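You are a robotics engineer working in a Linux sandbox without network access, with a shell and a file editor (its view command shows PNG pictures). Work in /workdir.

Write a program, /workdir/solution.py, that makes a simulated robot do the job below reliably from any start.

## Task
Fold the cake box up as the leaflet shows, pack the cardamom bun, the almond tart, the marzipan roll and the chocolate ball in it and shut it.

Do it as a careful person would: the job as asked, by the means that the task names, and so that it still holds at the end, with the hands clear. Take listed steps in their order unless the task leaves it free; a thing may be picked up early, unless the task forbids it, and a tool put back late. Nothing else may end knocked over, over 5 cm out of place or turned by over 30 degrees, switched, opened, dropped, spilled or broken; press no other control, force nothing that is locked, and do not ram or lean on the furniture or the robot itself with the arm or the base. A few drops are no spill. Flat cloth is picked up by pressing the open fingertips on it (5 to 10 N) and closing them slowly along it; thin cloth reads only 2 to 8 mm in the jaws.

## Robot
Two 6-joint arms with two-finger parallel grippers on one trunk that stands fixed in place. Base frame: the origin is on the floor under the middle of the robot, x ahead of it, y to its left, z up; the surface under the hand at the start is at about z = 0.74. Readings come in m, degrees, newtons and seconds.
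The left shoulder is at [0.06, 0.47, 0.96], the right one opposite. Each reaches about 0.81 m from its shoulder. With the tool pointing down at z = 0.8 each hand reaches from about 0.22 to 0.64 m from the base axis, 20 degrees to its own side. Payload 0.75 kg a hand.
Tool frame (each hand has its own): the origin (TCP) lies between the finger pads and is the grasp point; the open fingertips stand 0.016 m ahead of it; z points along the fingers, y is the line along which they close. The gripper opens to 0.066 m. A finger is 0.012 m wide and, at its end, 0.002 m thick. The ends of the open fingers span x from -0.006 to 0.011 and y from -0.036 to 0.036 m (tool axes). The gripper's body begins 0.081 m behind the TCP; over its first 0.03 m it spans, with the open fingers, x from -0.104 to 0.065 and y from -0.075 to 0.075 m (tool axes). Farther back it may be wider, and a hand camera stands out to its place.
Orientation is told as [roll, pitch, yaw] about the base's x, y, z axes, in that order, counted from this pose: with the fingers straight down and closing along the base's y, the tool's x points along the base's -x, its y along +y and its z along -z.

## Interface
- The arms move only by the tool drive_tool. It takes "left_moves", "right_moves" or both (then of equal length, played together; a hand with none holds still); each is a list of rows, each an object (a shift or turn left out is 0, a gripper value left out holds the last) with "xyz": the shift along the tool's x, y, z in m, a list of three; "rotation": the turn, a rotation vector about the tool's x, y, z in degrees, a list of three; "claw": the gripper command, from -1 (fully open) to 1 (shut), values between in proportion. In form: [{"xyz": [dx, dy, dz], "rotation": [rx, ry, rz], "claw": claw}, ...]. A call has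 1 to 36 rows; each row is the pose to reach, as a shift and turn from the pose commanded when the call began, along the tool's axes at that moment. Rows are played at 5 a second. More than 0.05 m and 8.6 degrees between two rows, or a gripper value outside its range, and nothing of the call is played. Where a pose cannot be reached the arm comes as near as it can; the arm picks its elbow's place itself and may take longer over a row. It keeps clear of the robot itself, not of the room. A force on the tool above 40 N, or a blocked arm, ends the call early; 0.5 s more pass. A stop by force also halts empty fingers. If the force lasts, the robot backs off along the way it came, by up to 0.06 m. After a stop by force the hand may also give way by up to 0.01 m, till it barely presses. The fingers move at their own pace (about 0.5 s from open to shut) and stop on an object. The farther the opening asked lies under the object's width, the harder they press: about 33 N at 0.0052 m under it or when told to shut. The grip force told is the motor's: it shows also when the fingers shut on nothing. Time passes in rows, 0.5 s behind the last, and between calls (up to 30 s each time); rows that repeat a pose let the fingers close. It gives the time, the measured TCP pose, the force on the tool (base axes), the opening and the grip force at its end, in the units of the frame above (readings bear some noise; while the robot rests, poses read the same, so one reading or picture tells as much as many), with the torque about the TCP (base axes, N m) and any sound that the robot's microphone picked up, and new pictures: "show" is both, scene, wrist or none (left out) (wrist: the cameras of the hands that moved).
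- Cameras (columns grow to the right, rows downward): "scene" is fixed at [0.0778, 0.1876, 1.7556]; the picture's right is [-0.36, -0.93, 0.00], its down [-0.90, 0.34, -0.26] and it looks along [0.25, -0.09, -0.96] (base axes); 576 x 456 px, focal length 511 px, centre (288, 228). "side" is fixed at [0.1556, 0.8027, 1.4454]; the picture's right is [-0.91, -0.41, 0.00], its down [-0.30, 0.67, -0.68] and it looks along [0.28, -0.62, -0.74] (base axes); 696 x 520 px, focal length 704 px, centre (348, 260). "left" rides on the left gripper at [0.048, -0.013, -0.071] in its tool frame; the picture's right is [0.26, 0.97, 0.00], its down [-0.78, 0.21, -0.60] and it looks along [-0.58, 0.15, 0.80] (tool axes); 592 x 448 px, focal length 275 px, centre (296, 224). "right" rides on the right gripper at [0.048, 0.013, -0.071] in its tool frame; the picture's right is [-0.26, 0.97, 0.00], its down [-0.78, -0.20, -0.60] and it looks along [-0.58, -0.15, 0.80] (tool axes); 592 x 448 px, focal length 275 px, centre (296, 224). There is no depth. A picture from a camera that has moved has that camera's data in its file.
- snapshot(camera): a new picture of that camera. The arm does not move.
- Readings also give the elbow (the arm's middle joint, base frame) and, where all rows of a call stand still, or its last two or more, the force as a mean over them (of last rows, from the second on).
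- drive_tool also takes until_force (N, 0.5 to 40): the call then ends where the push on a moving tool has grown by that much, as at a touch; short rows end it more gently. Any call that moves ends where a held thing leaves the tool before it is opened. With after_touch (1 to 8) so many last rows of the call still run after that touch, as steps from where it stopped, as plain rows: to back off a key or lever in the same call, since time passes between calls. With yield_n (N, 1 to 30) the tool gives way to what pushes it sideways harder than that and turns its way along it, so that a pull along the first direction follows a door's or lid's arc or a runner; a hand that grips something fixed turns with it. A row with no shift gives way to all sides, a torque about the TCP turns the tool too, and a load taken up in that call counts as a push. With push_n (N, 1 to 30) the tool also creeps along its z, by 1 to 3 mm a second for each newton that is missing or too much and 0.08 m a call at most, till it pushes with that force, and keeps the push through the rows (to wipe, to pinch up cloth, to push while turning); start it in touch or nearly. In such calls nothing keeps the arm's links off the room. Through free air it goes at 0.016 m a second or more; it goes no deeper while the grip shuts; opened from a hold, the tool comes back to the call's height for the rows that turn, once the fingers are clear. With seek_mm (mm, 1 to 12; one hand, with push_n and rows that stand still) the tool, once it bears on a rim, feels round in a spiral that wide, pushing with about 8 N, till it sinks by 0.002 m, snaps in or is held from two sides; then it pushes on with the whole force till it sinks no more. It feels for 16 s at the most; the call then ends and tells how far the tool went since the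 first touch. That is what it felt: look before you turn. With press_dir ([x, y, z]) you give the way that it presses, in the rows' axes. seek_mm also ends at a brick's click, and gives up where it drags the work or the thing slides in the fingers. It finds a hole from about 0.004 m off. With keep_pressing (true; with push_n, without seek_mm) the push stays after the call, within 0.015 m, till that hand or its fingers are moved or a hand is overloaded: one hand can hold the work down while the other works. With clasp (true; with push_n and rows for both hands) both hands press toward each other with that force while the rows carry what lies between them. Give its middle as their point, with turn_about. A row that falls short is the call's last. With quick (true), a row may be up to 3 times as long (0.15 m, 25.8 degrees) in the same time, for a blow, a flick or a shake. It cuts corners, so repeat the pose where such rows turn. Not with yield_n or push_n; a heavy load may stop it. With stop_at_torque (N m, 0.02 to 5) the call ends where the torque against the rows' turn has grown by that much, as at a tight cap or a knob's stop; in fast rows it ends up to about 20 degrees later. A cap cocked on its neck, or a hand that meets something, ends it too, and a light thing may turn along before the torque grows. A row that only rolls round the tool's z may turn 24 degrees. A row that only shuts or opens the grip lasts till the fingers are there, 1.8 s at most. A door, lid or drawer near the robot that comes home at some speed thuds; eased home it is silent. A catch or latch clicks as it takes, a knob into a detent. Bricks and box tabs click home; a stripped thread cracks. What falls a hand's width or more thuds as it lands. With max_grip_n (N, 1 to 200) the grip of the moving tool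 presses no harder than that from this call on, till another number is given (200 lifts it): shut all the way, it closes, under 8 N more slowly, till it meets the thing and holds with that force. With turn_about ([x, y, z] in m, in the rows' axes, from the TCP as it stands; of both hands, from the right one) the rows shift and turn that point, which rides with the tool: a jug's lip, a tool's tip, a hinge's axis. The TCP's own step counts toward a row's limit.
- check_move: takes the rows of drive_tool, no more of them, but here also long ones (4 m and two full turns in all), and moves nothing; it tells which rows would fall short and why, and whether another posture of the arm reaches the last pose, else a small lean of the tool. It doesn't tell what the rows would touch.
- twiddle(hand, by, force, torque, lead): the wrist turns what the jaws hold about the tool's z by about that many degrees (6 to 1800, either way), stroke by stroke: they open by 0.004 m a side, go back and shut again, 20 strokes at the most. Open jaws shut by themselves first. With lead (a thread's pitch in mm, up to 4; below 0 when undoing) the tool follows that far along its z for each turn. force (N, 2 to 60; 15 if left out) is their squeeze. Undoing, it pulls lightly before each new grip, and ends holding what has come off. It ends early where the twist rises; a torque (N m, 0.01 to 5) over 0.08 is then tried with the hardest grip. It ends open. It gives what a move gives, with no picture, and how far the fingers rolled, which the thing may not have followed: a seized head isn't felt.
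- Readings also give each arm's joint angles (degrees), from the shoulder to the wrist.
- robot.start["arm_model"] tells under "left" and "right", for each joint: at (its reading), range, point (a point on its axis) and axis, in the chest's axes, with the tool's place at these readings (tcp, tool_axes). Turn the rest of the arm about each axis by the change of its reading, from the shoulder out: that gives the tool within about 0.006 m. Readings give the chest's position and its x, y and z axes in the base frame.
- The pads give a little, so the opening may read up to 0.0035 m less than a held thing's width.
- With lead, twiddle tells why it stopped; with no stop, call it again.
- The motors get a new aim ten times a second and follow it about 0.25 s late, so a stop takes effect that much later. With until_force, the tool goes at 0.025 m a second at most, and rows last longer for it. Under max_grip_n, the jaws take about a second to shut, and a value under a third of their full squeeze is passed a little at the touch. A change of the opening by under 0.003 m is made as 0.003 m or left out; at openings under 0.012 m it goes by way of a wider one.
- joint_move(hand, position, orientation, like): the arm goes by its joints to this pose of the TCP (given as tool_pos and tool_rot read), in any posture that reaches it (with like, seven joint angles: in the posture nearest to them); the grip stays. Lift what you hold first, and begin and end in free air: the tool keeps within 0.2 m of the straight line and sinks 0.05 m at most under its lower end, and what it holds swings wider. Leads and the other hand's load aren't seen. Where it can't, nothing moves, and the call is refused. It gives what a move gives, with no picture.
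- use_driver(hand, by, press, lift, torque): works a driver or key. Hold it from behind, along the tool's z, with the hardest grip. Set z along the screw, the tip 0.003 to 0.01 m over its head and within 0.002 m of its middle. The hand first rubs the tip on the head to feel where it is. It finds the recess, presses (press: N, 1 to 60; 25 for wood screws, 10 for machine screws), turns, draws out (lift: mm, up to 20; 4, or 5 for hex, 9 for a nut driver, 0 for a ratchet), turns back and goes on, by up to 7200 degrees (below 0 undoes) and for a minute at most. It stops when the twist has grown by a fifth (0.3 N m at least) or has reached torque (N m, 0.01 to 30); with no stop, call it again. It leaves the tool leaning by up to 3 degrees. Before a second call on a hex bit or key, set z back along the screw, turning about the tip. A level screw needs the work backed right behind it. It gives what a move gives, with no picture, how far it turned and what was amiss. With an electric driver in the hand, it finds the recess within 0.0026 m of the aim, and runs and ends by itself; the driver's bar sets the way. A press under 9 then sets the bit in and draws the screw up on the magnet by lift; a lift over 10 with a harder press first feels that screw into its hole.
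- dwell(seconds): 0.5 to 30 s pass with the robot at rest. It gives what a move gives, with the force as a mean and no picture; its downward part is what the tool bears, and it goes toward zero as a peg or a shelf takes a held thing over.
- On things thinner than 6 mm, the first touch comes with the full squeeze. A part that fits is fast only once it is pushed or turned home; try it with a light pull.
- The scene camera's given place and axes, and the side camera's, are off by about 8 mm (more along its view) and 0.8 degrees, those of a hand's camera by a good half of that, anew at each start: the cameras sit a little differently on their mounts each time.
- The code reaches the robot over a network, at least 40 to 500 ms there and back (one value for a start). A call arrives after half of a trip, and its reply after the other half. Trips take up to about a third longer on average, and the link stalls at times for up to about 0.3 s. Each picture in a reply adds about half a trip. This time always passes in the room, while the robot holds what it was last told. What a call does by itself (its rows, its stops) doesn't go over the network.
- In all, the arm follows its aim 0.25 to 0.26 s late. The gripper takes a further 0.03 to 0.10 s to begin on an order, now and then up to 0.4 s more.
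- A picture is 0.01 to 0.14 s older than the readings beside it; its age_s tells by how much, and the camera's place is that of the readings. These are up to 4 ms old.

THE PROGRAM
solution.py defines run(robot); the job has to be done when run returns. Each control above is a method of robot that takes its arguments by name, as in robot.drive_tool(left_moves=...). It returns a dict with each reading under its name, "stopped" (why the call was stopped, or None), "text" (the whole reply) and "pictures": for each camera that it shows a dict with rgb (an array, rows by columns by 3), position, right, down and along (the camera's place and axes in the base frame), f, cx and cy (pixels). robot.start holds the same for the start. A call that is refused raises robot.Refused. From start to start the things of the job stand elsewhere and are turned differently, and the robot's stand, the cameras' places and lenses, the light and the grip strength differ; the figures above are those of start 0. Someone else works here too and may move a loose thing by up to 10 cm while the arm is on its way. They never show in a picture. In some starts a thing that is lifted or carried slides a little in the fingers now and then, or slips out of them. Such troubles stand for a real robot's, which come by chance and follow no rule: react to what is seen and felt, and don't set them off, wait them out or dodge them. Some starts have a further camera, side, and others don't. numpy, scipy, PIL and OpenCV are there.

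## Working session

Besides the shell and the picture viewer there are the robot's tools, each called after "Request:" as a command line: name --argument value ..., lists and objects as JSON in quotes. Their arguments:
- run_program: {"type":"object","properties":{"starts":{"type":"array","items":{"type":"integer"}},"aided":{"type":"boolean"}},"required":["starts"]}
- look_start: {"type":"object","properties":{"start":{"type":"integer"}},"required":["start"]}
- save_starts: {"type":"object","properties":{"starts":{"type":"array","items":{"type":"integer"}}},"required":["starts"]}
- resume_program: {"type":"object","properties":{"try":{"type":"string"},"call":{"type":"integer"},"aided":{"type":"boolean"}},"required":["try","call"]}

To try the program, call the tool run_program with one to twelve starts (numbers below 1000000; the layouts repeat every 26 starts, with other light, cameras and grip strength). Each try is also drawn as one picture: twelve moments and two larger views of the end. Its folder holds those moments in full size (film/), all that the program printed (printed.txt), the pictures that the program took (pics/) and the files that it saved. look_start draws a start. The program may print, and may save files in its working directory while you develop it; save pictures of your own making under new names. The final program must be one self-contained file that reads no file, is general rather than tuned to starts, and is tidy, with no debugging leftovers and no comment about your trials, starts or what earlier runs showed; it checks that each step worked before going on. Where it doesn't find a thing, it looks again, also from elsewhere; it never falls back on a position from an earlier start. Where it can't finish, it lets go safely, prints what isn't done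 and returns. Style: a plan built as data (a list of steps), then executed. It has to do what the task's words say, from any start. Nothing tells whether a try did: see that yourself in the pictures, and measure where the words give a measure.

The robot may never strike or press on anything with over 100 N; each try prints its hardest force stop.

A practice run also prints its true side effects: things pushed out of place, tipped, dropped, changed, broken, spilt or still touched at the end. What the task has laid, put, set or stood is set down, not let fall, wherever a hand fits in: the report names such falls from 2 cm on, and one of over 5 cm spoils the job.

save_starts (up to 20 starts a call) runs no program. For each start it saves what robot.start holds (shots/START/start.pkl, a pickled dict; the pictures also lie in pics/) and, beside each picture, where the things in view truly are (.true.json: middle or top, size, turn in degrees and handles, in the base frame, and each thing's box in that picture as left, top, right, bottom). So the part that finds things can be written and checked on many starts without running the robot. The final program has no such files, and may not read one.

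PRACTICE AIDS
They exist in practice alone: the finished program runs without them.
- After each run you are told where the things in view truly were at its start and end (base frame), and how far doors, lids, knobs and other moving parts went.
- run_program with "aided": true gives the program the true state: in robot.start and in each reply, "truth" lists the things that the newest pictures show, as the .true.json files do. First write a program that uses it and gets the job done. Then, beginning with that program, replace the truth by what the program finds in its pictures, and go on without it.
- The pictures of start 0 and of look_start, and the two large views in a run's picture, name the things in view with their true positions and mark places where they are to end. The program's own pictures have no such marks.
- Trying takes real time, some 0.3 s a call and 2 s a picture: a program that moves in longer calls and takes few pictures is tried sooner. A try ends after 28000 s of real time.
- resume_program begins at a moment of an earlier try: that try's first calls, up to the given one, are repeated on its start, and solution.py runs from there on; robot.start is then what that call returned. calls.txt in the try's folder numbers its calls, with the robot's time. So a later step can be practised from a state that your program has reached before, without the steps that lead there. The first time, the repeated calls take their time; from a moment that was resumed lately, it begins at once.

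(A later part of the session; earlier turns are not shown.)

```bash
cd /workdir && cat fin/c_arm.py && cat fin/f_fold.py
```

```text
# ------------------------------------------------------------------------------ moving the arms

# Where the fingertips are to be. place is that of the point lying offset mm along the tool's y
# from the middle between them; claw is the opening to ask for (mm); force is to act on the world.
Aim = namedtuple('Aim', 'place axes claw force offset', defaults=(None, np.zeros(3), 0))
Drive = namedtuple('Drive', 'aim q lag command')


def raised(aim, height):
    return aim._replace(place=aim.place + height * UP, force=np.zeros(3))


def between(start, end, share):
    """A pose on the straight way between two."""
    return (start[0] + (end[0] - start[0]) * share, start[1] @ turn(turn_of(start[1].T @ end[1]) * share))


def steps_between(start, end, shift, swing):
    far, wide = np.linalg.norm(end[0] - start[0]), np.linalg.norm(turn_of(start[1].T @ end[1]))
    return max(1, int(np.ceil(max(far / shift, wide / swing) - 1e-6)))


class Arm:
    """One arm. Its joints are soft and stick, so each command leads the aim by what they will lack."""

    def __init__(self, hand, reply):
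        self.hand, self.calibration, self.sliding, self.q = hand, np.zeros(18), np.zeros(6), None
        self.read(reply)
        self.restart()

    def read(self, reply):
        def reading(name):
            return np.array(reply[f'{self.hand}_{name}'], float)

        rough = np.radians(reading('joint angles')[[0, 1, 3, 4, 5, 6]]) * JOINT_SIGN[self.hand]
        axes = Rotation.from_euler('xyz', reading('tool_rot'), degrees=True).as_matrix() @ DOWNWARD
        q = inverse(self.hand, reading('tool_pos'), axes, rough)
        if q is None or np.abs(q - rough).max() > 0.004:
            q = rough
        if self.q is not None:
            self.sliding = np.clip(self.sliding + (q - self.q) / np.radians(0.12), -1, 1)
        self.q, self.force, self.torque = q, reading('ft_force'), reading('ft_torque')
        self.width, self.squeeze = 1000 * float(reading('width')), float(reading('finger_force'))

    def restart(self):
        """Aim at where the arm is, as the robot itself does after a stop."""
        self.bias = np.zeros(6)
        self.drive = Drive(Aim(*self.tips()), self.q, np.zeros(6), forward(self.hand, self.q))

    def calibrate(self, calibration):
        self.calibration = calibration
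        self.drive = self.drive._replace(aim=Aim(*self.tips(self.drive.q)))

    @property
    def aim(self):
        return self.drive.aim._replace(claw=None)

    def tips(self, q=None):
        """The true place of the middle between the fingertips, and the tool's axes."""
        q = self.q if q is None else q
        place, axes = forward(self.hand, q + joint_errors(self.calibration, q))
        return place + axes @ TIP, axes

    def finger(self, sign):
        place, axes = self.tips()
        return place + axes[:, 1] * sign * self.width / 2000

    def borne(self):
        """The force with which the hand bears down, less the joints' friction."""
        lever = jacobian(self.q)[:3, 1]
        return (lever @ self.force + 2 * self.sliding[1] + 0.9 * self.sliding[2]) / lever[2]

    def joints(self, aim, near=None):
        place = aim.place - aim.axes @ (TIP + [0, aim.offset / 1000, 0])
        q = inverse(self.hand, place, aim.axes, self.drive.q if near is None else near)
        if q is not None:
            q = q - joint_errors(self.calibration, q)
        if q is None or (q < JOINT_LOW).any() or (q > JOINT_HIGH).any():
            raise Unreachable(f'the {self.hand} hand does not reach {np.round(aim.place, 2)}')
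        return q

    def reaches(self, *aims):
        try:
            return all(abs(self.joints(aim)[4]) > 0.2 for aim in aims)
        except Unreachable:
            return False

    def plan(self, aims, speed, swing):
        """One Drive for each row on the way through these aims."""
        drives = [self.drive]
        for aim in aims:
            last = drives[-1].aim
            start = (last.place + last.axes[:, 1] * (aim.offset - last.offset) / 1000, last.axes)
            for share in ramp(0, 1, steps_between(start, aim, speed / 1000, swing)):
                force = last.force + (np.array(aim.force, float) - last.force) * share
                drives.append(self.follow(drives[-1], Aim(*between(start, aim, share), aim.claw, force, aim.offset)))
        return drives[1:]

    def follow(self, last, aim):
        q = self.joints(aim, last.q)
        lag = np.clip(last.lag + 4 * (q - last.q), -DEAD_BAND, DEAD_BAND)
        lever = aim.axes @ (TIP + [0, aim.offset / 1000, 0])
        give = jacobian(q).T @ np.r_[aim.force, np.cross(lever, aim.force)] / STIFFNESS
        loaded = np.array([1, np.clip(1 + aim.force[2] / 28, 0.55, 1), 1, 1, 1, 1])
        command = np.clip(q + lag * loaded - self.bias + give, JOINT_LOW, JOINT_HIGH)
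        return Drive(aim, q, lag, forward(self.hand, command))


class Rig:
    """Both arms and the cameras."""

    def __init__(self, robot):
        self.robot, self.reply, self.clicks, self.scene_pose = robot, robot.start, 0, None
        self.arms = {hand: Arm(hand, robot.start) for hand in SHOULDER}
        self.gains = {camera: white_balance(data['rgb']) for camera, data in robot.start['pictures'].items()}

    def take(self, reply):
        self.reply = reply
        self.clicks += sum(line.count('click') for line in reply['text'].split('\n') if line.startswith('heard'))
        for arm in self.arms.values():
            arm.read(reply)

    def dwell(self, seconds):
        self.take(self.robot.dwell(seconds=seconds))

    def picture(self, camera):
        data = self.robot.snapshot(camera=camera)['pictures'][camera]
        picture = Picture(camera, data, self.gains[camera], self.arms[camera].q if camera in self.arms else None)
        if camera in self.arms:
            picture.place, picture.axes = camera_pose(camera, self.arms[camera].calibration, picture.q)
        elif self.scene_pose:
            picture.place, picture.axes = self.scene_pose
        return picture

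    def move(self, ways, speed=25, swing=5, hold=0, free=False, grip=None):
        """Take hands through lists of aims, at so many mm and degrees a row; False if a force stopped them.

        hold repeats the last row, grip limits the squeeze from now on, and in free air the arms
        learn from where they come to rest.
        """
        plans = {hand: self.arms[hand].plan(aims, speed, swing) for hand, aims in ways.items()}
        count = max(len(plan) for plan in plans.values()) + hold
        rows = [{hand: plan[min(i, len(plan) - 1)] for hand, plan in plans.items()} for i in range(count)]
        before = {hand: self.arms[hand].drive.q for hand in ways}
        for _ in range(count + 3):
            rows = rows[self.play(rows, {} if grip is None else {'max_grip_n': grip}):]
            if 'held' not in (self.reply['stopped'] or 'held'):
                for hand in ways:
                    self.arms[hand].restart()
                return False
            if not rows:
                break
        for hand in ways if free else ():
            arm = self.arms[hand]
            arm.bias += 0.4 * (np.abs(arm.drive.q - before[hand]) > DEAD_BAND) * (arm.q - arm.drive.q)
        return True

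    def play(self, rows, options):
        """Play as many of the rows as fit into one call, and tell how many are done."""
        start = {hand: self.arms[hand].drive.command for hand in rows[0]}
        last, moves, source = start, {f'{hand}_moves': [] for hand in start}, []
        for i, row in enumerate(rows):
            parts = max(steps_between(last[hand], drive.command, 0.049, 8.4) for hand, drive in row.items())
            if i and (len(source) + parts > 36 or any(steps_between(start[hand], drive.command, 9, 150) > 1
                                                      for hand, drive in row.items())):
                break
            for hand, drive in row.items():
                origin, axes = start[hand]
                claw = {} if drive.aim.claw is None else {'claw': float(np.clip(1 - 2 * drive.aim.claw / JAWS, -1, 1))}
                for share in ramp(0, 1, parts):
                    place, turned = between(last[hand], drive.command, share)
                    moves[f'{hand}_moves'].append({'xyz': (axes.T @ (place - origin)).tolist(),
                                                   'rotation': turn_of(axes.T @ turned).tolist(), **claw})
            last, source = {hand: drive.command for hand, drive in row.items()}, source + [i] * parts
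        if 'short' in self.robot.check_move(**moves)['text']:
            raise Unreachable(f'the {" or ".join(start)} hand would fall short')
        self.take(self.robot.drive_tool(**moves, **options))
        stop = re.search(r'row (\d+)', self.reply['stopped'] or '')
        done = source[min(int(stop[1]), len(source)) - 1] if stop else source[-1]
        for hand, drive in rows[done].items():
            arm = self.arms[hand]
            arm.drive = drive._replace(command=forward(hand, arm.q)) if self.reply['stopped'] else drive
        return done if self.reply['stopped'] else done + 1

    def arc(self, hand, start, end):
        """Aims on the way from one aim to another on which the joints turn evenly."""
        arm = self.arms[hand]
        first = arm.joints(start)
        last = arm.joints(end, first)
        count = int(np.abs(last - first).max() / 0.08) + 1
        return [Aim(*arm.tips(first + (last - first) * share), end.claw) for share in ramp(0, 1, count)]


class Bearing:
    """One hand bears on the work with a steady force while it goes through rows; pose makes a row an Aim."""

    def __init__(self, rig, hand, force, pose):
        self.rig, self.arm, self.force, self.pose = rig, rig.arms[hand], force, pose
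        self.asked, self.pull = 0.7 * force, np.zeros(3)

    def aims(self, rows):
        return [self.pose(row)._replace(force=self.pull - self.asked * UP) for row in rows]

    def trim(self, moved, gain=0.45):
        """Ask for more or less force after a move; tells how much was lacking."""
        if not moved:
            self.asked *= 0.75
            return self.force
        lack = min(self.force - self.arm.borne(), 1.5 * (32 - np.linalg.norm(self.arm.force)))
        self.asked = np.clip(self.asked + np.clip(lack * gain, -6, 6), 3, 50)
        return lack

    def go(self, rows, chunk=3, hold=0, gain=0.45, speed=40, grip=None):
        """Play rows a few at a time and trim the force in between."""
        for i in range(0, len(rows), chunk):
            way, last = {self.arm.hand: self.aims(rows[i:i + chunk])}, i + chunk >= len(rows)
            lack = self.trim(self.rig.move(way, speed, 8.01, hold * last, grip=grip), gain)
        return lack

    def build(self, row, done=bool):
        for gain in (0.9, 0.8, 0.6, 0.5, 0.5):
            if -3 < self.go([row], hold=1, gain=gain) < 3 or done():
                break


# ------------------------------------------------------------------------------ breaking the creases

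def seat(job, hinge, force, setback, lean=0, width=JAWS):
    """Press the left hand's inner fingertip on the card behind a crease. Rows are (lean, width, claw)."""
    def pose(row):
        lean, width, claw = row
        return hinge.aim((-setback, 3 + 2 * sin(lean)), lean, claw, finger=-width / 2)

    job.land('left', lambda: pose((lean, width, width)))
    job.loose = [{hinge.name: (max(-3, job.angle(hinge.name) - 15), min(108, job.angle(hinge.name) + 48))}]
    bearing = Bearing(job.rig, 'left', force, pose)
    bearing.build((lean, width, None))
    return bearing


def unseat(job, hinge, bearing, lean):
    """Open, stand the hand up, lift it and see what angle the crease has kept."""
    widths = ramp(bearing.arm.width, JAWS, max(2, int(lean / 7) + 1))
    bearing.asked *= 0.55
    rows = [(lean, widths[0], widths[0]), *zip(ramp(lean, 0, len(widths)), widths, widths)]
    bearing.go(rows, chunk=30, grip=200)
    job.lift('left')
    job.look(hinge.view, [job.rig.picture('left')])


def pinch_up(job, hinge, squeeze, top):
    """First lift of a flat panel: one tip on the table behind its edge, one on the card; squeeze and lean."""
    arm, span, lean = job.arms['left'], hinge.length + 4, -1.3
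    width = min(JAWS, span + 5)
    bearing = seat(job, hinge, 24, 4, lean, width)
    unloaded = arm.torque @ arm.tips()[1][:, 0]
    for _ in range(12):
        axes = arm.tips()[1]
        drop = -axes[2, 1] * hinge.outer * width
        if drop > 2.9 or drop > 1.9 and abs(arm.torque @ axes[:, 0] - unloaded) > 0.35:
            break
        lean -= np.clip(0.6 * (2.2 - drop), 0.25, 0.7)
        bearing.go([(lean, width, None)], hold=1, gain=0.3)
    bearing.go([(lean, w, span - 10) for w in np.linspace(width, span, 3)], hold=6, grip=squeeze)
    for goal in ramp(lean, top, 6):
        if arm.width < span - 8 or arm.width < span - 6 and arm.squeeze < 2:
            break
        bearing.go([(a, arm.width, None) for a in ramp(lean, goal, 6 if lean < 10 else 3)], chunk=9)
        lean = goal
    unseat(job, hinge, bearing, max(lean, 1))


def lever_up(job, hinge, most=None):
    """Bend a panel that is off the table further: catch its edge on the outer finger and lean, to most at most."""
    arm, length, rest, top = job.arms['left'], hinge.length, job.angle(hinge.name), 45
    setback = min(22, 61 - length * cos(rest), 0.6 * rest)
    bearing = seat(job, hinge, 20, setback)
    least = 0 if most is None else setback * cos(top) + length * cos(most - top) - 3
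    bearing.go([(0, w, least) for w in ramp(JAWS, setback + length * cos(rest), 3)], hold=6, grip=6)
    edge = np.sqrt(length ** 2 - min(length, abs(arm.width - setback + 1)) ** 2)

    def width(lean):
        return setback * cos(lean) + np.sqrt(max(4, length ** 2 - (edge + setback * sin(lean)) ** 2))

    for start, end in zip(np.linspace(0, top, 7), ramp(0, top, 6)):
        excess = arm.width - width(start)
        bearing.go([(lean, max(3, width(lean) + excess), None) for lean in ramp(start, end, 3)])
    bearing.go([(top, arm.width, None)], hold=5)
    unseat(job, hinge, bearing, top)


def fold_over(job, hinge, angle):
    """Fold a standing panel far over toward the inner finger, so that it springs back to upright."""
    setback, top = min(42, 60 - hinge.length * cos(job.angle(hinge.name))), 42
    bearing = seat(job, hinge, 18, setback)
    if 'side' in hinge.name:
        job.loose += [{hinge.name.replace('side', f'{end} ear'): (-45, 10)} for end in ('front', 'back')]
    width = (setback - 1) * sin(angle) / sin(angle - top)
    bearing.go([(lean, JAWS, None) for lean in ramp(0, top, 10)], chunk=2)
    bearing.go([(top, w, w) for w in ramp(JAWS, width, 12)], hold=3, grip=20)
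    job.rig.dwell(6)
    bearing.asked *= 0.8
    bearing.go([(top, w, w) for w in ramp(width, JAWS, 6)], chunk=30, grip=200)
    unseat(job, hinge, bearing, top)


def bend(job, name, goal, spot, most=None):
    """Work a crease until it stays at goal by itself."""
    hinge, folds = Hinge(job, name), 0
    for stroke in range(12):
        if job.angle(name) >= goal or folds == 3:
            return
        place(job, spot)
        if job.angle(name) < 7:
            pinch_up(job, hinge, (9, 8, 11)[stroke % 3], 44 if name == 'inner wall' else 34)
        elif job.angle(name) < 58:
            lever_up(job, hinge, most)
        else:
            fold_over(job, hinge, max(140, goal + 67) + 3 * folds)
            folds += 1


def swing_ear(job, side, end):
    """One fingertip stands on the floor while the other swings an ear far round toward it."""
    sx, sy, name = (1 if side == 'right' else -1), (1 if end == 'back' else -1), f'{side} {end} ear'
    start, bulge = max(0, job.angle(name)), max(0, 50 * cos(job.angle(f'{side} side')))

    def along(angle):
        return np.array([-sx * sin(angle), sy * cos(angle)])

    pin, angles = 44 * along(160), np.linspace(start, 155, 15)
    reaches = [np.interp(a, (start, 160), (28, 44)) * along(a) + (3 + max(0, bulge * cos(a)) / 2) * along(a - 90) - pin
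               for a in angles]
    reaches.insert(0, JAWS * along(start - 80))
    spins = np.unwrap([heading(reach) for reach in reaches], period=360)
    rows = list(zip(spins, np.minimum(np.linalg.norm(reaches, axis=1), JAWS), [start, *angles]))

    def pose(row, flip):
        spin, width, angle = row
        slant, jaws = np.array([sx * np.interp(angle, (35, 90), (-7, 3)), 0]), polar(spin)
        slant += (7 - slant @ jaws) * jaws
        aim = job.aim((*pin + (sx * 91.4, sy * 73.3), 3), heading(slant), np.hypot(*slant), spin + 180 * flip, width)
        return aim._replace(offset=(flip - 0.5) * width)

    def wrist_turn(flip):
        with suppress(Unreachable):
            return np.abs(np.unwrap([job.arms['left'].joints(pose(row, flip))[5] for row in rows])).max()
        return np.inf

    flip = min((0, 1), key=wrist_turn)
    job.land('left', lambda: pose(rows[0], flip), 0.082)
    job.loose = [{f'{side} side': (66, 99), name: (-20, 100)}]
    bearing = Bearing(job.rig, 'left', 22, lambda row: pose(row, flip))
    bearing.build(rows[0])
    bearing.go(rows[1:], hold=15, speed=25)
    spin, width, _ = rows[1 + np.argmin(np.abs(angles - 83))]
    bearing.asked *= 0.7
    bearing.go(list(zip(ramp(spins[-1], spin, 6), ramp(rows[-1][1], min(JAWS, width + 12), 6), [99] * 6)), 9, speed=20)
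    job.lift('left', 0.085)
    job.look(Hinge(job, f'{side} side', (0, sy * 73.3 + 30)).view, [job.rig.picture('left')])


def turn_in_ear(job, side, end, goal, spot):
    for _ in range(3):
        if job.angle(f'{side} {end} ear') < goal:
            place(job, spot)
            swing_ear(job, side, end)


# ------------------------------------------------------------------------------- the front wall

SIDES = ('left', 'right')
ROLL = {'front wall': (30, 100), 'inner wall': (12, 186)}


def hold_floor(job):
    job.hold_down('left', (-5, 45, 3), -90, 27, 90, 20)


def wedge_front(job, spot):
    """The right hand gets under the raised inner wall and lifts the front wall, while the left holds the floor."""
    place(job, spot)
    hold_floor(job)
    job.rig.clicks = 0
    job.loose = [{'front wall': (-2, 70), 'inner wall': (0, 60)}, *({f'{side} side': (60, 99)} for side in SIDES)]
    hinge, edge = Hinge(job, 'front wall', slant=True), 60 + 54 * cos(job.angle('inner wall'))

    def tip(place, force=(0, 0)):
        return hinge.aim(place, -42, JAWS, force, JAWS / 2)

    def behind(angle, push=1):
        return tip(48 * polar(angle) + 2 * polar(angle - 90) + (0, 1.5), push * min(4, angle / 10) * polar(angle + 90))

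    job.travel('right', tip((edge + 8, 70)))
    job.move('right', [tip((edge + 8, 14))], speed=20, hold=1, free=True)
    for aims in ([tip((edge + 6, 4)), tip((edge - 12, 4))], [tip((88, 22), (-1, 2))], [tip((66, 4), (-2, 0))],
                 [tip((57, 8), (-2, 2)), tip((49, 18), (-2, 3)), behind(30)], [behind(45), behind(60)],
                 [behind(72), behind(81)]):
        job.move('right', aims, speed=10, hold=2)
    job.rig.dwell(1.5)
    job.move('right', [behind(66, 0), behind(48, 0), tip((50, 34)), tip((95, 85))], speed=20, hold=1)
    job.lift('left', 0.09)
    job.survey()


def straddle(job, place, lean, width, force=(0, 0), claw=None):
    """The right hand astride the front wall, with its inner fingertip at a place."""
    near = job.local(np.r_[0.3, job.at(0, -70, 0)[1:]])[0]
    hinge = Hinge(job, 'front wall', (np.clip(near, -55, 0), 0), 270, slant=True)
    return hinge.aim(place, -lean, width if claw is None else claw, force, -width / 2)


def clinch(job):
    """Squeeze the doubled wall and slide the fingers down it, which drags its tabs into their slots."""
    arm = job.arms['right']
    job.move('right', [straddle(job, (-8, 12), 0, 9, claw=0)], speed=8, hold=4, grip=200)
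    if arm.width < 20:
        job.expect({'front wall': 90, 'inner wall': 180, 'left front ear': 90, 'right front ear': 90})
        job.move('right', [arm.aim], hold=4, grip=12)
        with suppress(Unreachable):
            bearing = Bearing(job.rig, 'right', 23, lambda _: straddle(job, (-8, 8), 0, 9, claw=0))
            bearing.build(None, lambda: locked(job))
        job.loose = [] if locked(job) else job.loose
    aim = raised(arm.aim, 0)
    job.move('right', [aim._replace(claw=w) for w in (14, 22, 22, 22, 40)] + [raised(aim, 0.1)], hold=1, grip=200)


def roll_front(job, spot):
    """Push the front wall upright and the inner wall over it and down."""
    if job.angle('left side') < 86:
        place(job, Spot((360, 180, 0), (345, 90, -10), (400, 245, 10)))
        carry(job, job.box[:3].copy(), 'left')
    carry(job, clear_pose(job, spot))
    place(job, spot)
    hold_floor(job)
    tip, job.loose = partial(straddle, job), [ROLL]

    def pushing(wall, bend, lean, width=None, force=4, gap=0):
        """The inner fingertip is on the inner wall; with no width given, the outer one is behind the front wall."""
        reach, slope = np.interp(bend, (90, 120, 155), (28, 36, 46)), wall + bend
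        top = 53.2 * polar(wall)
        spot = top + 6.7 * polar(wall + min(90, 0.65 * (bend - 20))) + reach * polar(slope)
        gap += 3.5 + (52 - reach) * np.tan(np.radians(np.clip(113 - lean - slope, 0, 40)))
        spot += gap * polar(slope - 90)
        if width is None:
            jaws, out = polar(-lean), polar(wall - 90)
            width = max((top + 2 * out - spot) @ jaws, (2 - spot @ out) / (jaws @ out))
        return tip(spot + (0, 1.5), lean, width, force * polar(min(slope + 90, wall + 185)))

    wall, bend = job.angle('front wall'), job.angle('inner wall')
    start = pushing(wall, bend, 30, 0, 0, 20)
    job.travel('right', raised(start, 0.06))
    job.move('right', [start], speed=20, hold=1, free=True)
    stages = [([pushing(wall + 5, bend + 3, 30, 0, 1), pushing(max(70, wall), bend + 12, 30, 0, 3),
                pushing(85, max(55, bend + 20), 30, 0)], None),
              ([pushing(87, max(70, bend + 22), 27, 30), pushing(88, 90, 22)], None),
              ([pushing(89, 105, 17), pushing(89, 120, 12)], 14),
              ([pushing(89, 135, 7, force=6), pushing(89, 150, 3, force=8)], None),
              ([tip((-27, 10), 0, 31, (0, -3))], None), ([tip((-22, 10), 0, 24, (0, -1), 0)], 15),
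              ([tip((-16, 10), 0, 18, claw=0)], 22)]
    job.expect({'front wall': 55, 'inner wall': 85})
    for aims, grip in stages:
        job.move('right', aims, speed=8, hold=4, grip=grip)
    clinch(job)
    job.lift('left', 0.09)
    job.survey()


def rolled(job):
    return job.angle('front wall') > 80 and job.angle('inner wall') > 155


def locked(job):
    return rolled(job) and job.rig.clicks >= 2


def press_ridge(job):
    """Press on the inner edge of the rolled wall's top, to push tabs that are in their slots home."""
    arm = job.arms['right']
    lean = next((lean for lean in (3, 6, 9) if arm.reaches(job.aim((-15, -66, 110), 90, lean, 180))), 12)

    def pose(_=None):
        return job.aim((-15, -69.5, 58), 90, lean, 180, 0)
    job.land('right', pose, 0.05)
    Bearing(job.rig, 'right', 26, pose).build(None, lambda: locked(job))
    job.lift('right', 0.05)


def lock_front(job, spot):
    if not rolled(job):
        roll_front(job, spot)
    else:
        place(job, spot)
        job.park('left')
        job.loose = [ROLL]
        job.land('right', lambda: straddle(job, (-20, 13), 0, 34), 0.07)
        clinch(job)
    if rolled(job) and not locked(job):
        job.park('left')
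        job.loose = [ROLL]
        press_ridge(job)
    if job.loose:
        job.survey()
```

```bash
cd /workdir && cat fin/hook.py && cat dev/x2.py dev/x1.py && cat lgs.sh mk3.sh
```

```text
# ================================================================ dev hook (logging, checkpoints)
import pickle, sys, time, traceback, os
RESUME, FIRST, LAST, SETUP, UNTIL = None, None, 99, None, 1e9
LOG = open('log.txt', 'w')
np.set_printoptions(suppress=True, linewidth=250, precision=3)
def log(*a): print(*a, file=LOG, flush=True)
def r0(v): return ' '.join('%.0f' % x for x in np.ravel(v))
def r1(v): return ' '.join('%.1f' % x for x in np.ravel(v))
def tname(n): return 'cake box ' + {'flap': 'lid flap', 'right wing': 'right lid wing', 'left wing': 'left lid wing'}.get(n, n)
def short(n): return ''.join(w[0] for w in n.split())
class Halt(BaseException): pass
class Proxy:
    def __init__(s, robot):
        s.r, s.n, s.start, s.truth, s.fresh, s.t, s.pose, s.step = robot, 0, robot.start, {}, {}, 0, None, 0
        s.note(robot.start)
    def note(s, r):
        s.t = r.get('time_s', s.t)
        if r.get('truth') and r.get('pictures'):
            s.fresh = {t['name']: t for t in r['truth']}; s.truth.update(s.fresh); s.frame()
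    def __getattr__(s, name):
        f = getattr(s.r, name)
        def g(**k):
            r = f(**k); s.n += 1; s.note(r)
            if name == 'check_move' and 'short' in r['text']: log('SHORT', r['text'][:300].replace('\n', '|'))
            if name == 'drive_tool':
                extra = [l for l in r['text'].split('\n') if not l.startswith(('left', 'right', 'time_s', 'chest', 'stops so far', 'stopped in row')) or 'short' in l]
                if extra: log('TEXT', s.n, extra)
                if r['stopped']: log('STOP', s.n, r['stopped'][:70])
            return r
        return g
    def ang(s, n): return s.truth.get('cake box ' + n, {'now': 0})['now']
    def frame(s):
        T = s.fresh; flat = lambda *ns: all(abs(s.ang(n)) < 2.5 for n in ns); A = []; P = []; D = []
        K = {'right side': (91.4, 0, -90), 'left side': (-91.4, 0, 90), 'front wall': (0, -76.5, 180), 'back wall': (0, 76.6, 0)}
        if flat('front wall'): K['wall top'] = (0, -129.7, 180)
        if flat('back wall'): K['lid'] = (0, 130, 0)
        if flat('back wall', 'lid'): K.update({'right lid wing': (86.3, 201.5, -90), 'left lid wing': (-86.3, 201.5, 90), 'lid flap': (0, 273, 0)})
        if 'cake box' in T: A.append(0); P.append(complex(*T['cake box']['centre'][:2])); D.append(np.exp(1j * np.radians(T['cake box']['yaw'])))
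        for k, (x, y, a) in K.items():
            t = T.get('cake box ' + k)
            if t: A.append(complex(x, y) / 1000); P.append(complex(*t['pivot'][:2])); D.append(complex(*t['axis'][:2]) * np.exp(-1j * np.radians(a)))
        if A:
            A = np.array(A); P = np.array(P); r = ((P - P.mean()) * np.conj(A - A.mean())).sum() + np.mean(D) * .015; r /= abs(r); c = P.mean() - r * A.mean()
            s.pose = [1000 * c.real, 1000 * c.imag, np.degrees(np.angle(r))]
    def state(s):
        return np.r_[s.pose, [sum(s.truth.get(tname(k), {'now': 0})['now'] for k in [n] + ['wall top'] * (n == 'inner wall')) for n in CREASES]]
P = None; JOB = None
def callers(n=3):
    f, out = sys._getframe(2), []
    while f and len(out) < n:
        if f.f_code.co_name not in ('move', 'g', 'go', '_move', 'wrapped', '_look', 'carry_out', '_carry_out', '<listcomp>'): out.append(f.f_code.co_name)
        f = f.f_back
    return '<'.join(out)
def report(job, tag):
    est = job.box; T = P.state() if P.pose is not None else est; d = est - T
    ang = ' '.join(f'{short(n)}{T[SLOT[n]]:.0f}' + (f'({d[SLOT[n]]:+.0f})' if abs(d[SLOT[n]]) > 2.5 else '') for n in CREASES if abs(T[SLOT[n]]) > 1.5 or abs(d[SLOT[n]]) > 2.5)
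    tilt = P.truth.get('cake box', {}).get('tilt')
    log(tag, P.n, f't{P.t:.0f}', r0(T[:3]), 'd', r1(d[:3]), ang, f'TILT{tilt}' if tilt else '')
def save(job):
    arms = {h: dict(a.__dict__, drive=(tuple(a.drive.aim), *a.drive[1:])) for h, a in job.arms.items()}
    rest = {k: v for k, v in job.__dict__.items() if k not in ('rig', 'arms', 'room')}
    pickle.dump(dict(arms=arms, job=rest, room=None if job.room is None else np.int8(np.clip(job.room, -100, 100)), n=P.n, truth=P.truth, pose=P.pose, step=P.step,
                     rig=dict(clicks=job.rig.clicks, scene_pose=job.rig.scene_pose, gains=job.rig.gains)), open(f'{P.n}.ck', 'wb'))
def load(job, f):
    d = pickle.load(open(f'/workdir/runs/{f}.ck', 'rb'))
    for h, v in d['arms'].items():
        job.arms[h].__dict__.update(v, drive=Drive(Aim(*v['drive'][0]), *v['drive'][1:]))
    job.__dict__.update(d['job']); job.rig.__dict__.update(d['rig']); job.room = None if d['room'] is None else np.float32(d['room'])
    P.n, P.truth, P.pose, P.step = d['n'], d['truth'], d['pose'], d['step']
_rigmove = Rig.move
def _move(self, ways, *a, **k):
    ok = _rigmove(self, ways, *a, **k)
    for h in ways:
        arm = self.arms[h]; p, R = arm.tips(); aim = arm.drive.aim; B = turn([0, 0, JOB.box[2]]); want = aim.place - aim.axes[:, 1] * aim.offset / 1000
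        log(' ', P.n, callers(2), h[0], P.t, '[' + r1(JOB.local(arm.finger(np.sign(aim.offset)))) + '] e', r1(1000 * (p - want) @ B), '/', r1(turn_of(R @ aim.axes.T) @ B),
            'ff', r0(aim.force @ B), 'F', r0(arm.force @ B), 'b %.0f' % arm.borne(), 'w %.1f %.1f' % (arm.width, arm.squeeze))
    if any(n in callers(3) for n in PEEK):
        P.snapshot(camera='right'); P.snapshot(camera='scene'); log('  PEEK', *[f"{k}={P.ang(k)}" for k in PEEKAT], 'tilt', P.truth.get('cake box', {}).get('tilt'), r0(P.pose))
    return ok
PEEK, PEEKAT = (), ('front wall', 'wall top', 'inner wall', 'back wall', 'lid', 'lid flap')
Rig.move = _move
_fit_box = fit_box
def fit_box(pictures, state, free=(), shift=10, spin=5):
    t = time.process_time(); f = _fit_box(pictures, state, free, shift, spin)
    log('  FIT', P.n, [p.camera[0] for p in pictures], shift, 'match %.2f' % f.match, r1(f.state[:3] - state[:3]), 'cpu %.1f' % (time.process_time() - t)); return f
_joblook, _glance, _find = Job.look, Job.glance, Job.find
def _look(self, *a, **k):
    _joblook(self, *a, **k); report(self, '--- ' + callers(2)); save(self)
    if P.t > UNTIL: raise Halt
Job.look = _look
def wrapped(self, hand): _glance(self, hand); report(self, 'GLANCE ' + hand[0])
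Job.glance = wrapped
def wrapped(self): _find(self); report(self, '--- find')
Job.find = wrapped
_fit_arms = fit_arms
def fit_arms(*a):
    out = _fit_arms(*a); log('CAL count', out[2], 'of', len(a[0]), {h: r1(np.degrees(x[6:12])) for h, x in out[0].items()}); return out
_find_cake = find_cake
def find_cake(picture, cake, near, reach):
    s = _find_cake(picture, cake, near, reach); name = next(n for n, c in CAKES.items() if c is cake); t = P.truth.get(name)
    log('CAKE', P.n, name.split()[1], picture.camera, reach, 'match %.2f' % s.match, r0(1000 * s.place[:2]), s.yaw,
        *(['err', r1(1000 * (s.place[:2] - t['centre'][:2])), t.get('yaw'), 'local', r0(JOB.local(np.array(t['centre']))), 'tilt', t.get('tilt')] if t else [])); return s
_init = Failed.__init__
def wrapped(self, *a):
    _init(self, *a); c = callers(5)
    if not any(x in c for x in ('reaches', 'wrist_turn')): log('--- FAILED', P.n, type(self).__name__, *a, c)
Failed.__init__ = wrapped
_carry = carry_out
def carry_out(job, step):
    P.step = PLAN.index(step); log('=== STEP', P.step, step.what, P.n, f't{P.t:.0f}')
    if P.step > LAST: raise Halt
    out = _carry(job, step); report(job, f'=== end {out}'); P.step += 1; save(job); return out
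_run, _jobinit = run, Job.__init__
def wrapped(self, robot):
    global JOB
    _jobinit(self, robot) if not RESUME else _resume(self, robot); JOB = self
    if SETUP: SETUP(self)
def _resume(job, robot):
    robot.start = dict(robot.start, pictures={}); _jobinit(job, robot); load(job, RESUME)
Job.__init__ = wrapped
def run(robot):
    global P, PLAN, carry_out
    P = Proxy(robot); inner = carry_out
    if 'CONFIG' in globals(): globals().update(CONFIG(robot.start['time_s']))
    def carry_out(job, step):
        first = FIRST if FIRST is not None else START[0] if START else (START.append(P.step) or P.step)
        return None if PLAN.index(step) < first else inner(job, step)
    START = []
    try: _run(P)
    except Halt: log('=== HALT', P.n, P.t)
    except Exception: log('=== CRASH', traceback.format_exc()); print(traceback.format_exc()[-600:])
def fix(job):
    job.box[SLOT['left back ear']]=74
    for i in (14,16,21): PLAN[i]=PLAN[i]._replace(tries=1+(i==16),enough=None)
    for i in (17,18,19,20): PLAN[i]=PLAN[i]._replace(tries=2,enough=lambda job:True)
RESUME='076_start48/1840';FIRST=14;SETUP=fix;UNTIL=2400;PEEK=('shut_lid',)
COUNT=[0]
def pinch_up(job, hinge, squeeze, top):
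    COUNT[0]+=1; v=(int(abs(P.start['left_tool_pos'][0])*1e4)+COUNT[0])%4; high,fast=v&1,v>>1
    arm, span, lean = job.arms['left'], hinge.length + 4, -1.6; before=P.state()[SLOT[hinge.name]]
    width = min(JAWS, span + 5)
    bearing = seat(job, hinge, 24, 4, lean, width)
    unloaded = arm.torque @ arm.tips()[1][:, 0]; o=[]
    drop=lambda: -arm.tips()[1][2, 1] * hinge.outer * width
    last=-9
    for _ in range(12):
        d=drop(); tq=(arm.torque @ arm.tips()[1][:, 0] - unloaded)*hinge.outer; o+=[f'{d:.1f}:{tq:.1f}']
        if d > 3.3 or lean<-5.5 or d > 2.2 and abs(tq) > 0.55: break
        lean -= np.clip(0.6 * (2.6 - d), 0.4, 0.8)
        bearing.go([(lean, width, None)], hold=1, gain=0.3)
    bearing.go([(lean, w, span - 10) for w in np.linspace(width, span, 3)], hold=6, grip=9)
    o=o[-3:]+[f'a{lean:.1f} | {arm.width-span:.1f}/{arm.squeeze:.0f} d{drop():.1f} z{job.local(arm.finger(hinge.outer))[2]:.1f} |']
    bearing.go([(a, arm.width, None) for a in ramp(lean, 2, 4)], chunk=9); lean=2
    if high: bearing.go([(lean, arm.width, span-10)], hold=4, grip=16); o+=[f'({arm.width-span:.1f}/{arm.squeeze:.0f})']
    for goal in ramp(lean, top, 2 if fast else 6):
        if arm.width < span - 8 or arm.width < span - 6 and arm.squeeze < 2: break
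        bearing.go([(a, arm.width, None) for a in ramp(lean, goal, 6 if lean < 10 and not fast else 3)], chunk=9)
        lean = goal; o+=[f'{arm.width-span:.1f}/{arm.squeeze:.0f}']
    unseat(job, hinge, bearing, max(lean, 1))
    log('PIN', short(hinge.name), 'H' if high else '-', 'F' if fast else '-', f'{before:.1f}=>{P.state()[SLOT[hinge.name]]:.1f}', *o)
PLAN1=[PLAN[0],crease('right side',7,0,SIDE_RIGHT),crease('right wing',7,0,LID_EDGES),crease('flap',7,0,LID_EDGES),crease('inner wall',7,0,Spot((380,210,0),(340,186,-10),(440,250,8)))]
def fix(job):
    job.box[SLOT['left back ear']]=74; PLAN[14]=PLAN[14]._replace(tries=2,enough=None)
CONFIG=lambda t: dict(RESUME='076_start48/1840',FIRST=14,SETUP=fix,UNTIL=2300,PEEK=('clinch','shut_lid')) if t>1 else dict(PLAN=PLAN1,UNTIL=480)
# ./lgs.sh nruns width [pattern]: the '---' lines of the last nruns runs
for d in $(ls -d /workdir/runs/* | tail -$1); do echo "## $(basename $d)"; grep -E -- "${3:-^---|^STOP|^CAL}" $d/log.txt | sed -E "s/ +/ /g; s/'//g; s/\[ /[/g; s/\. / /g; s/\.\]/]/g; s/STOP stopped in row/STOP/" | cut -c1-$2; done
# ./mk3.sh            -> clean solution.py
# ./mk3.sh 'CODE'     -> with the dev hook; CODE sets RESUME, FIRST, LAST, ...
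cd /workdir; cat fin/[a-g]_*.py > solution.py
if [ -n "$1" ]; then cat fin/hook.py >> solution.py; echo "$1" >> solution.py; fi
python3 -m py_compile solution.py
```

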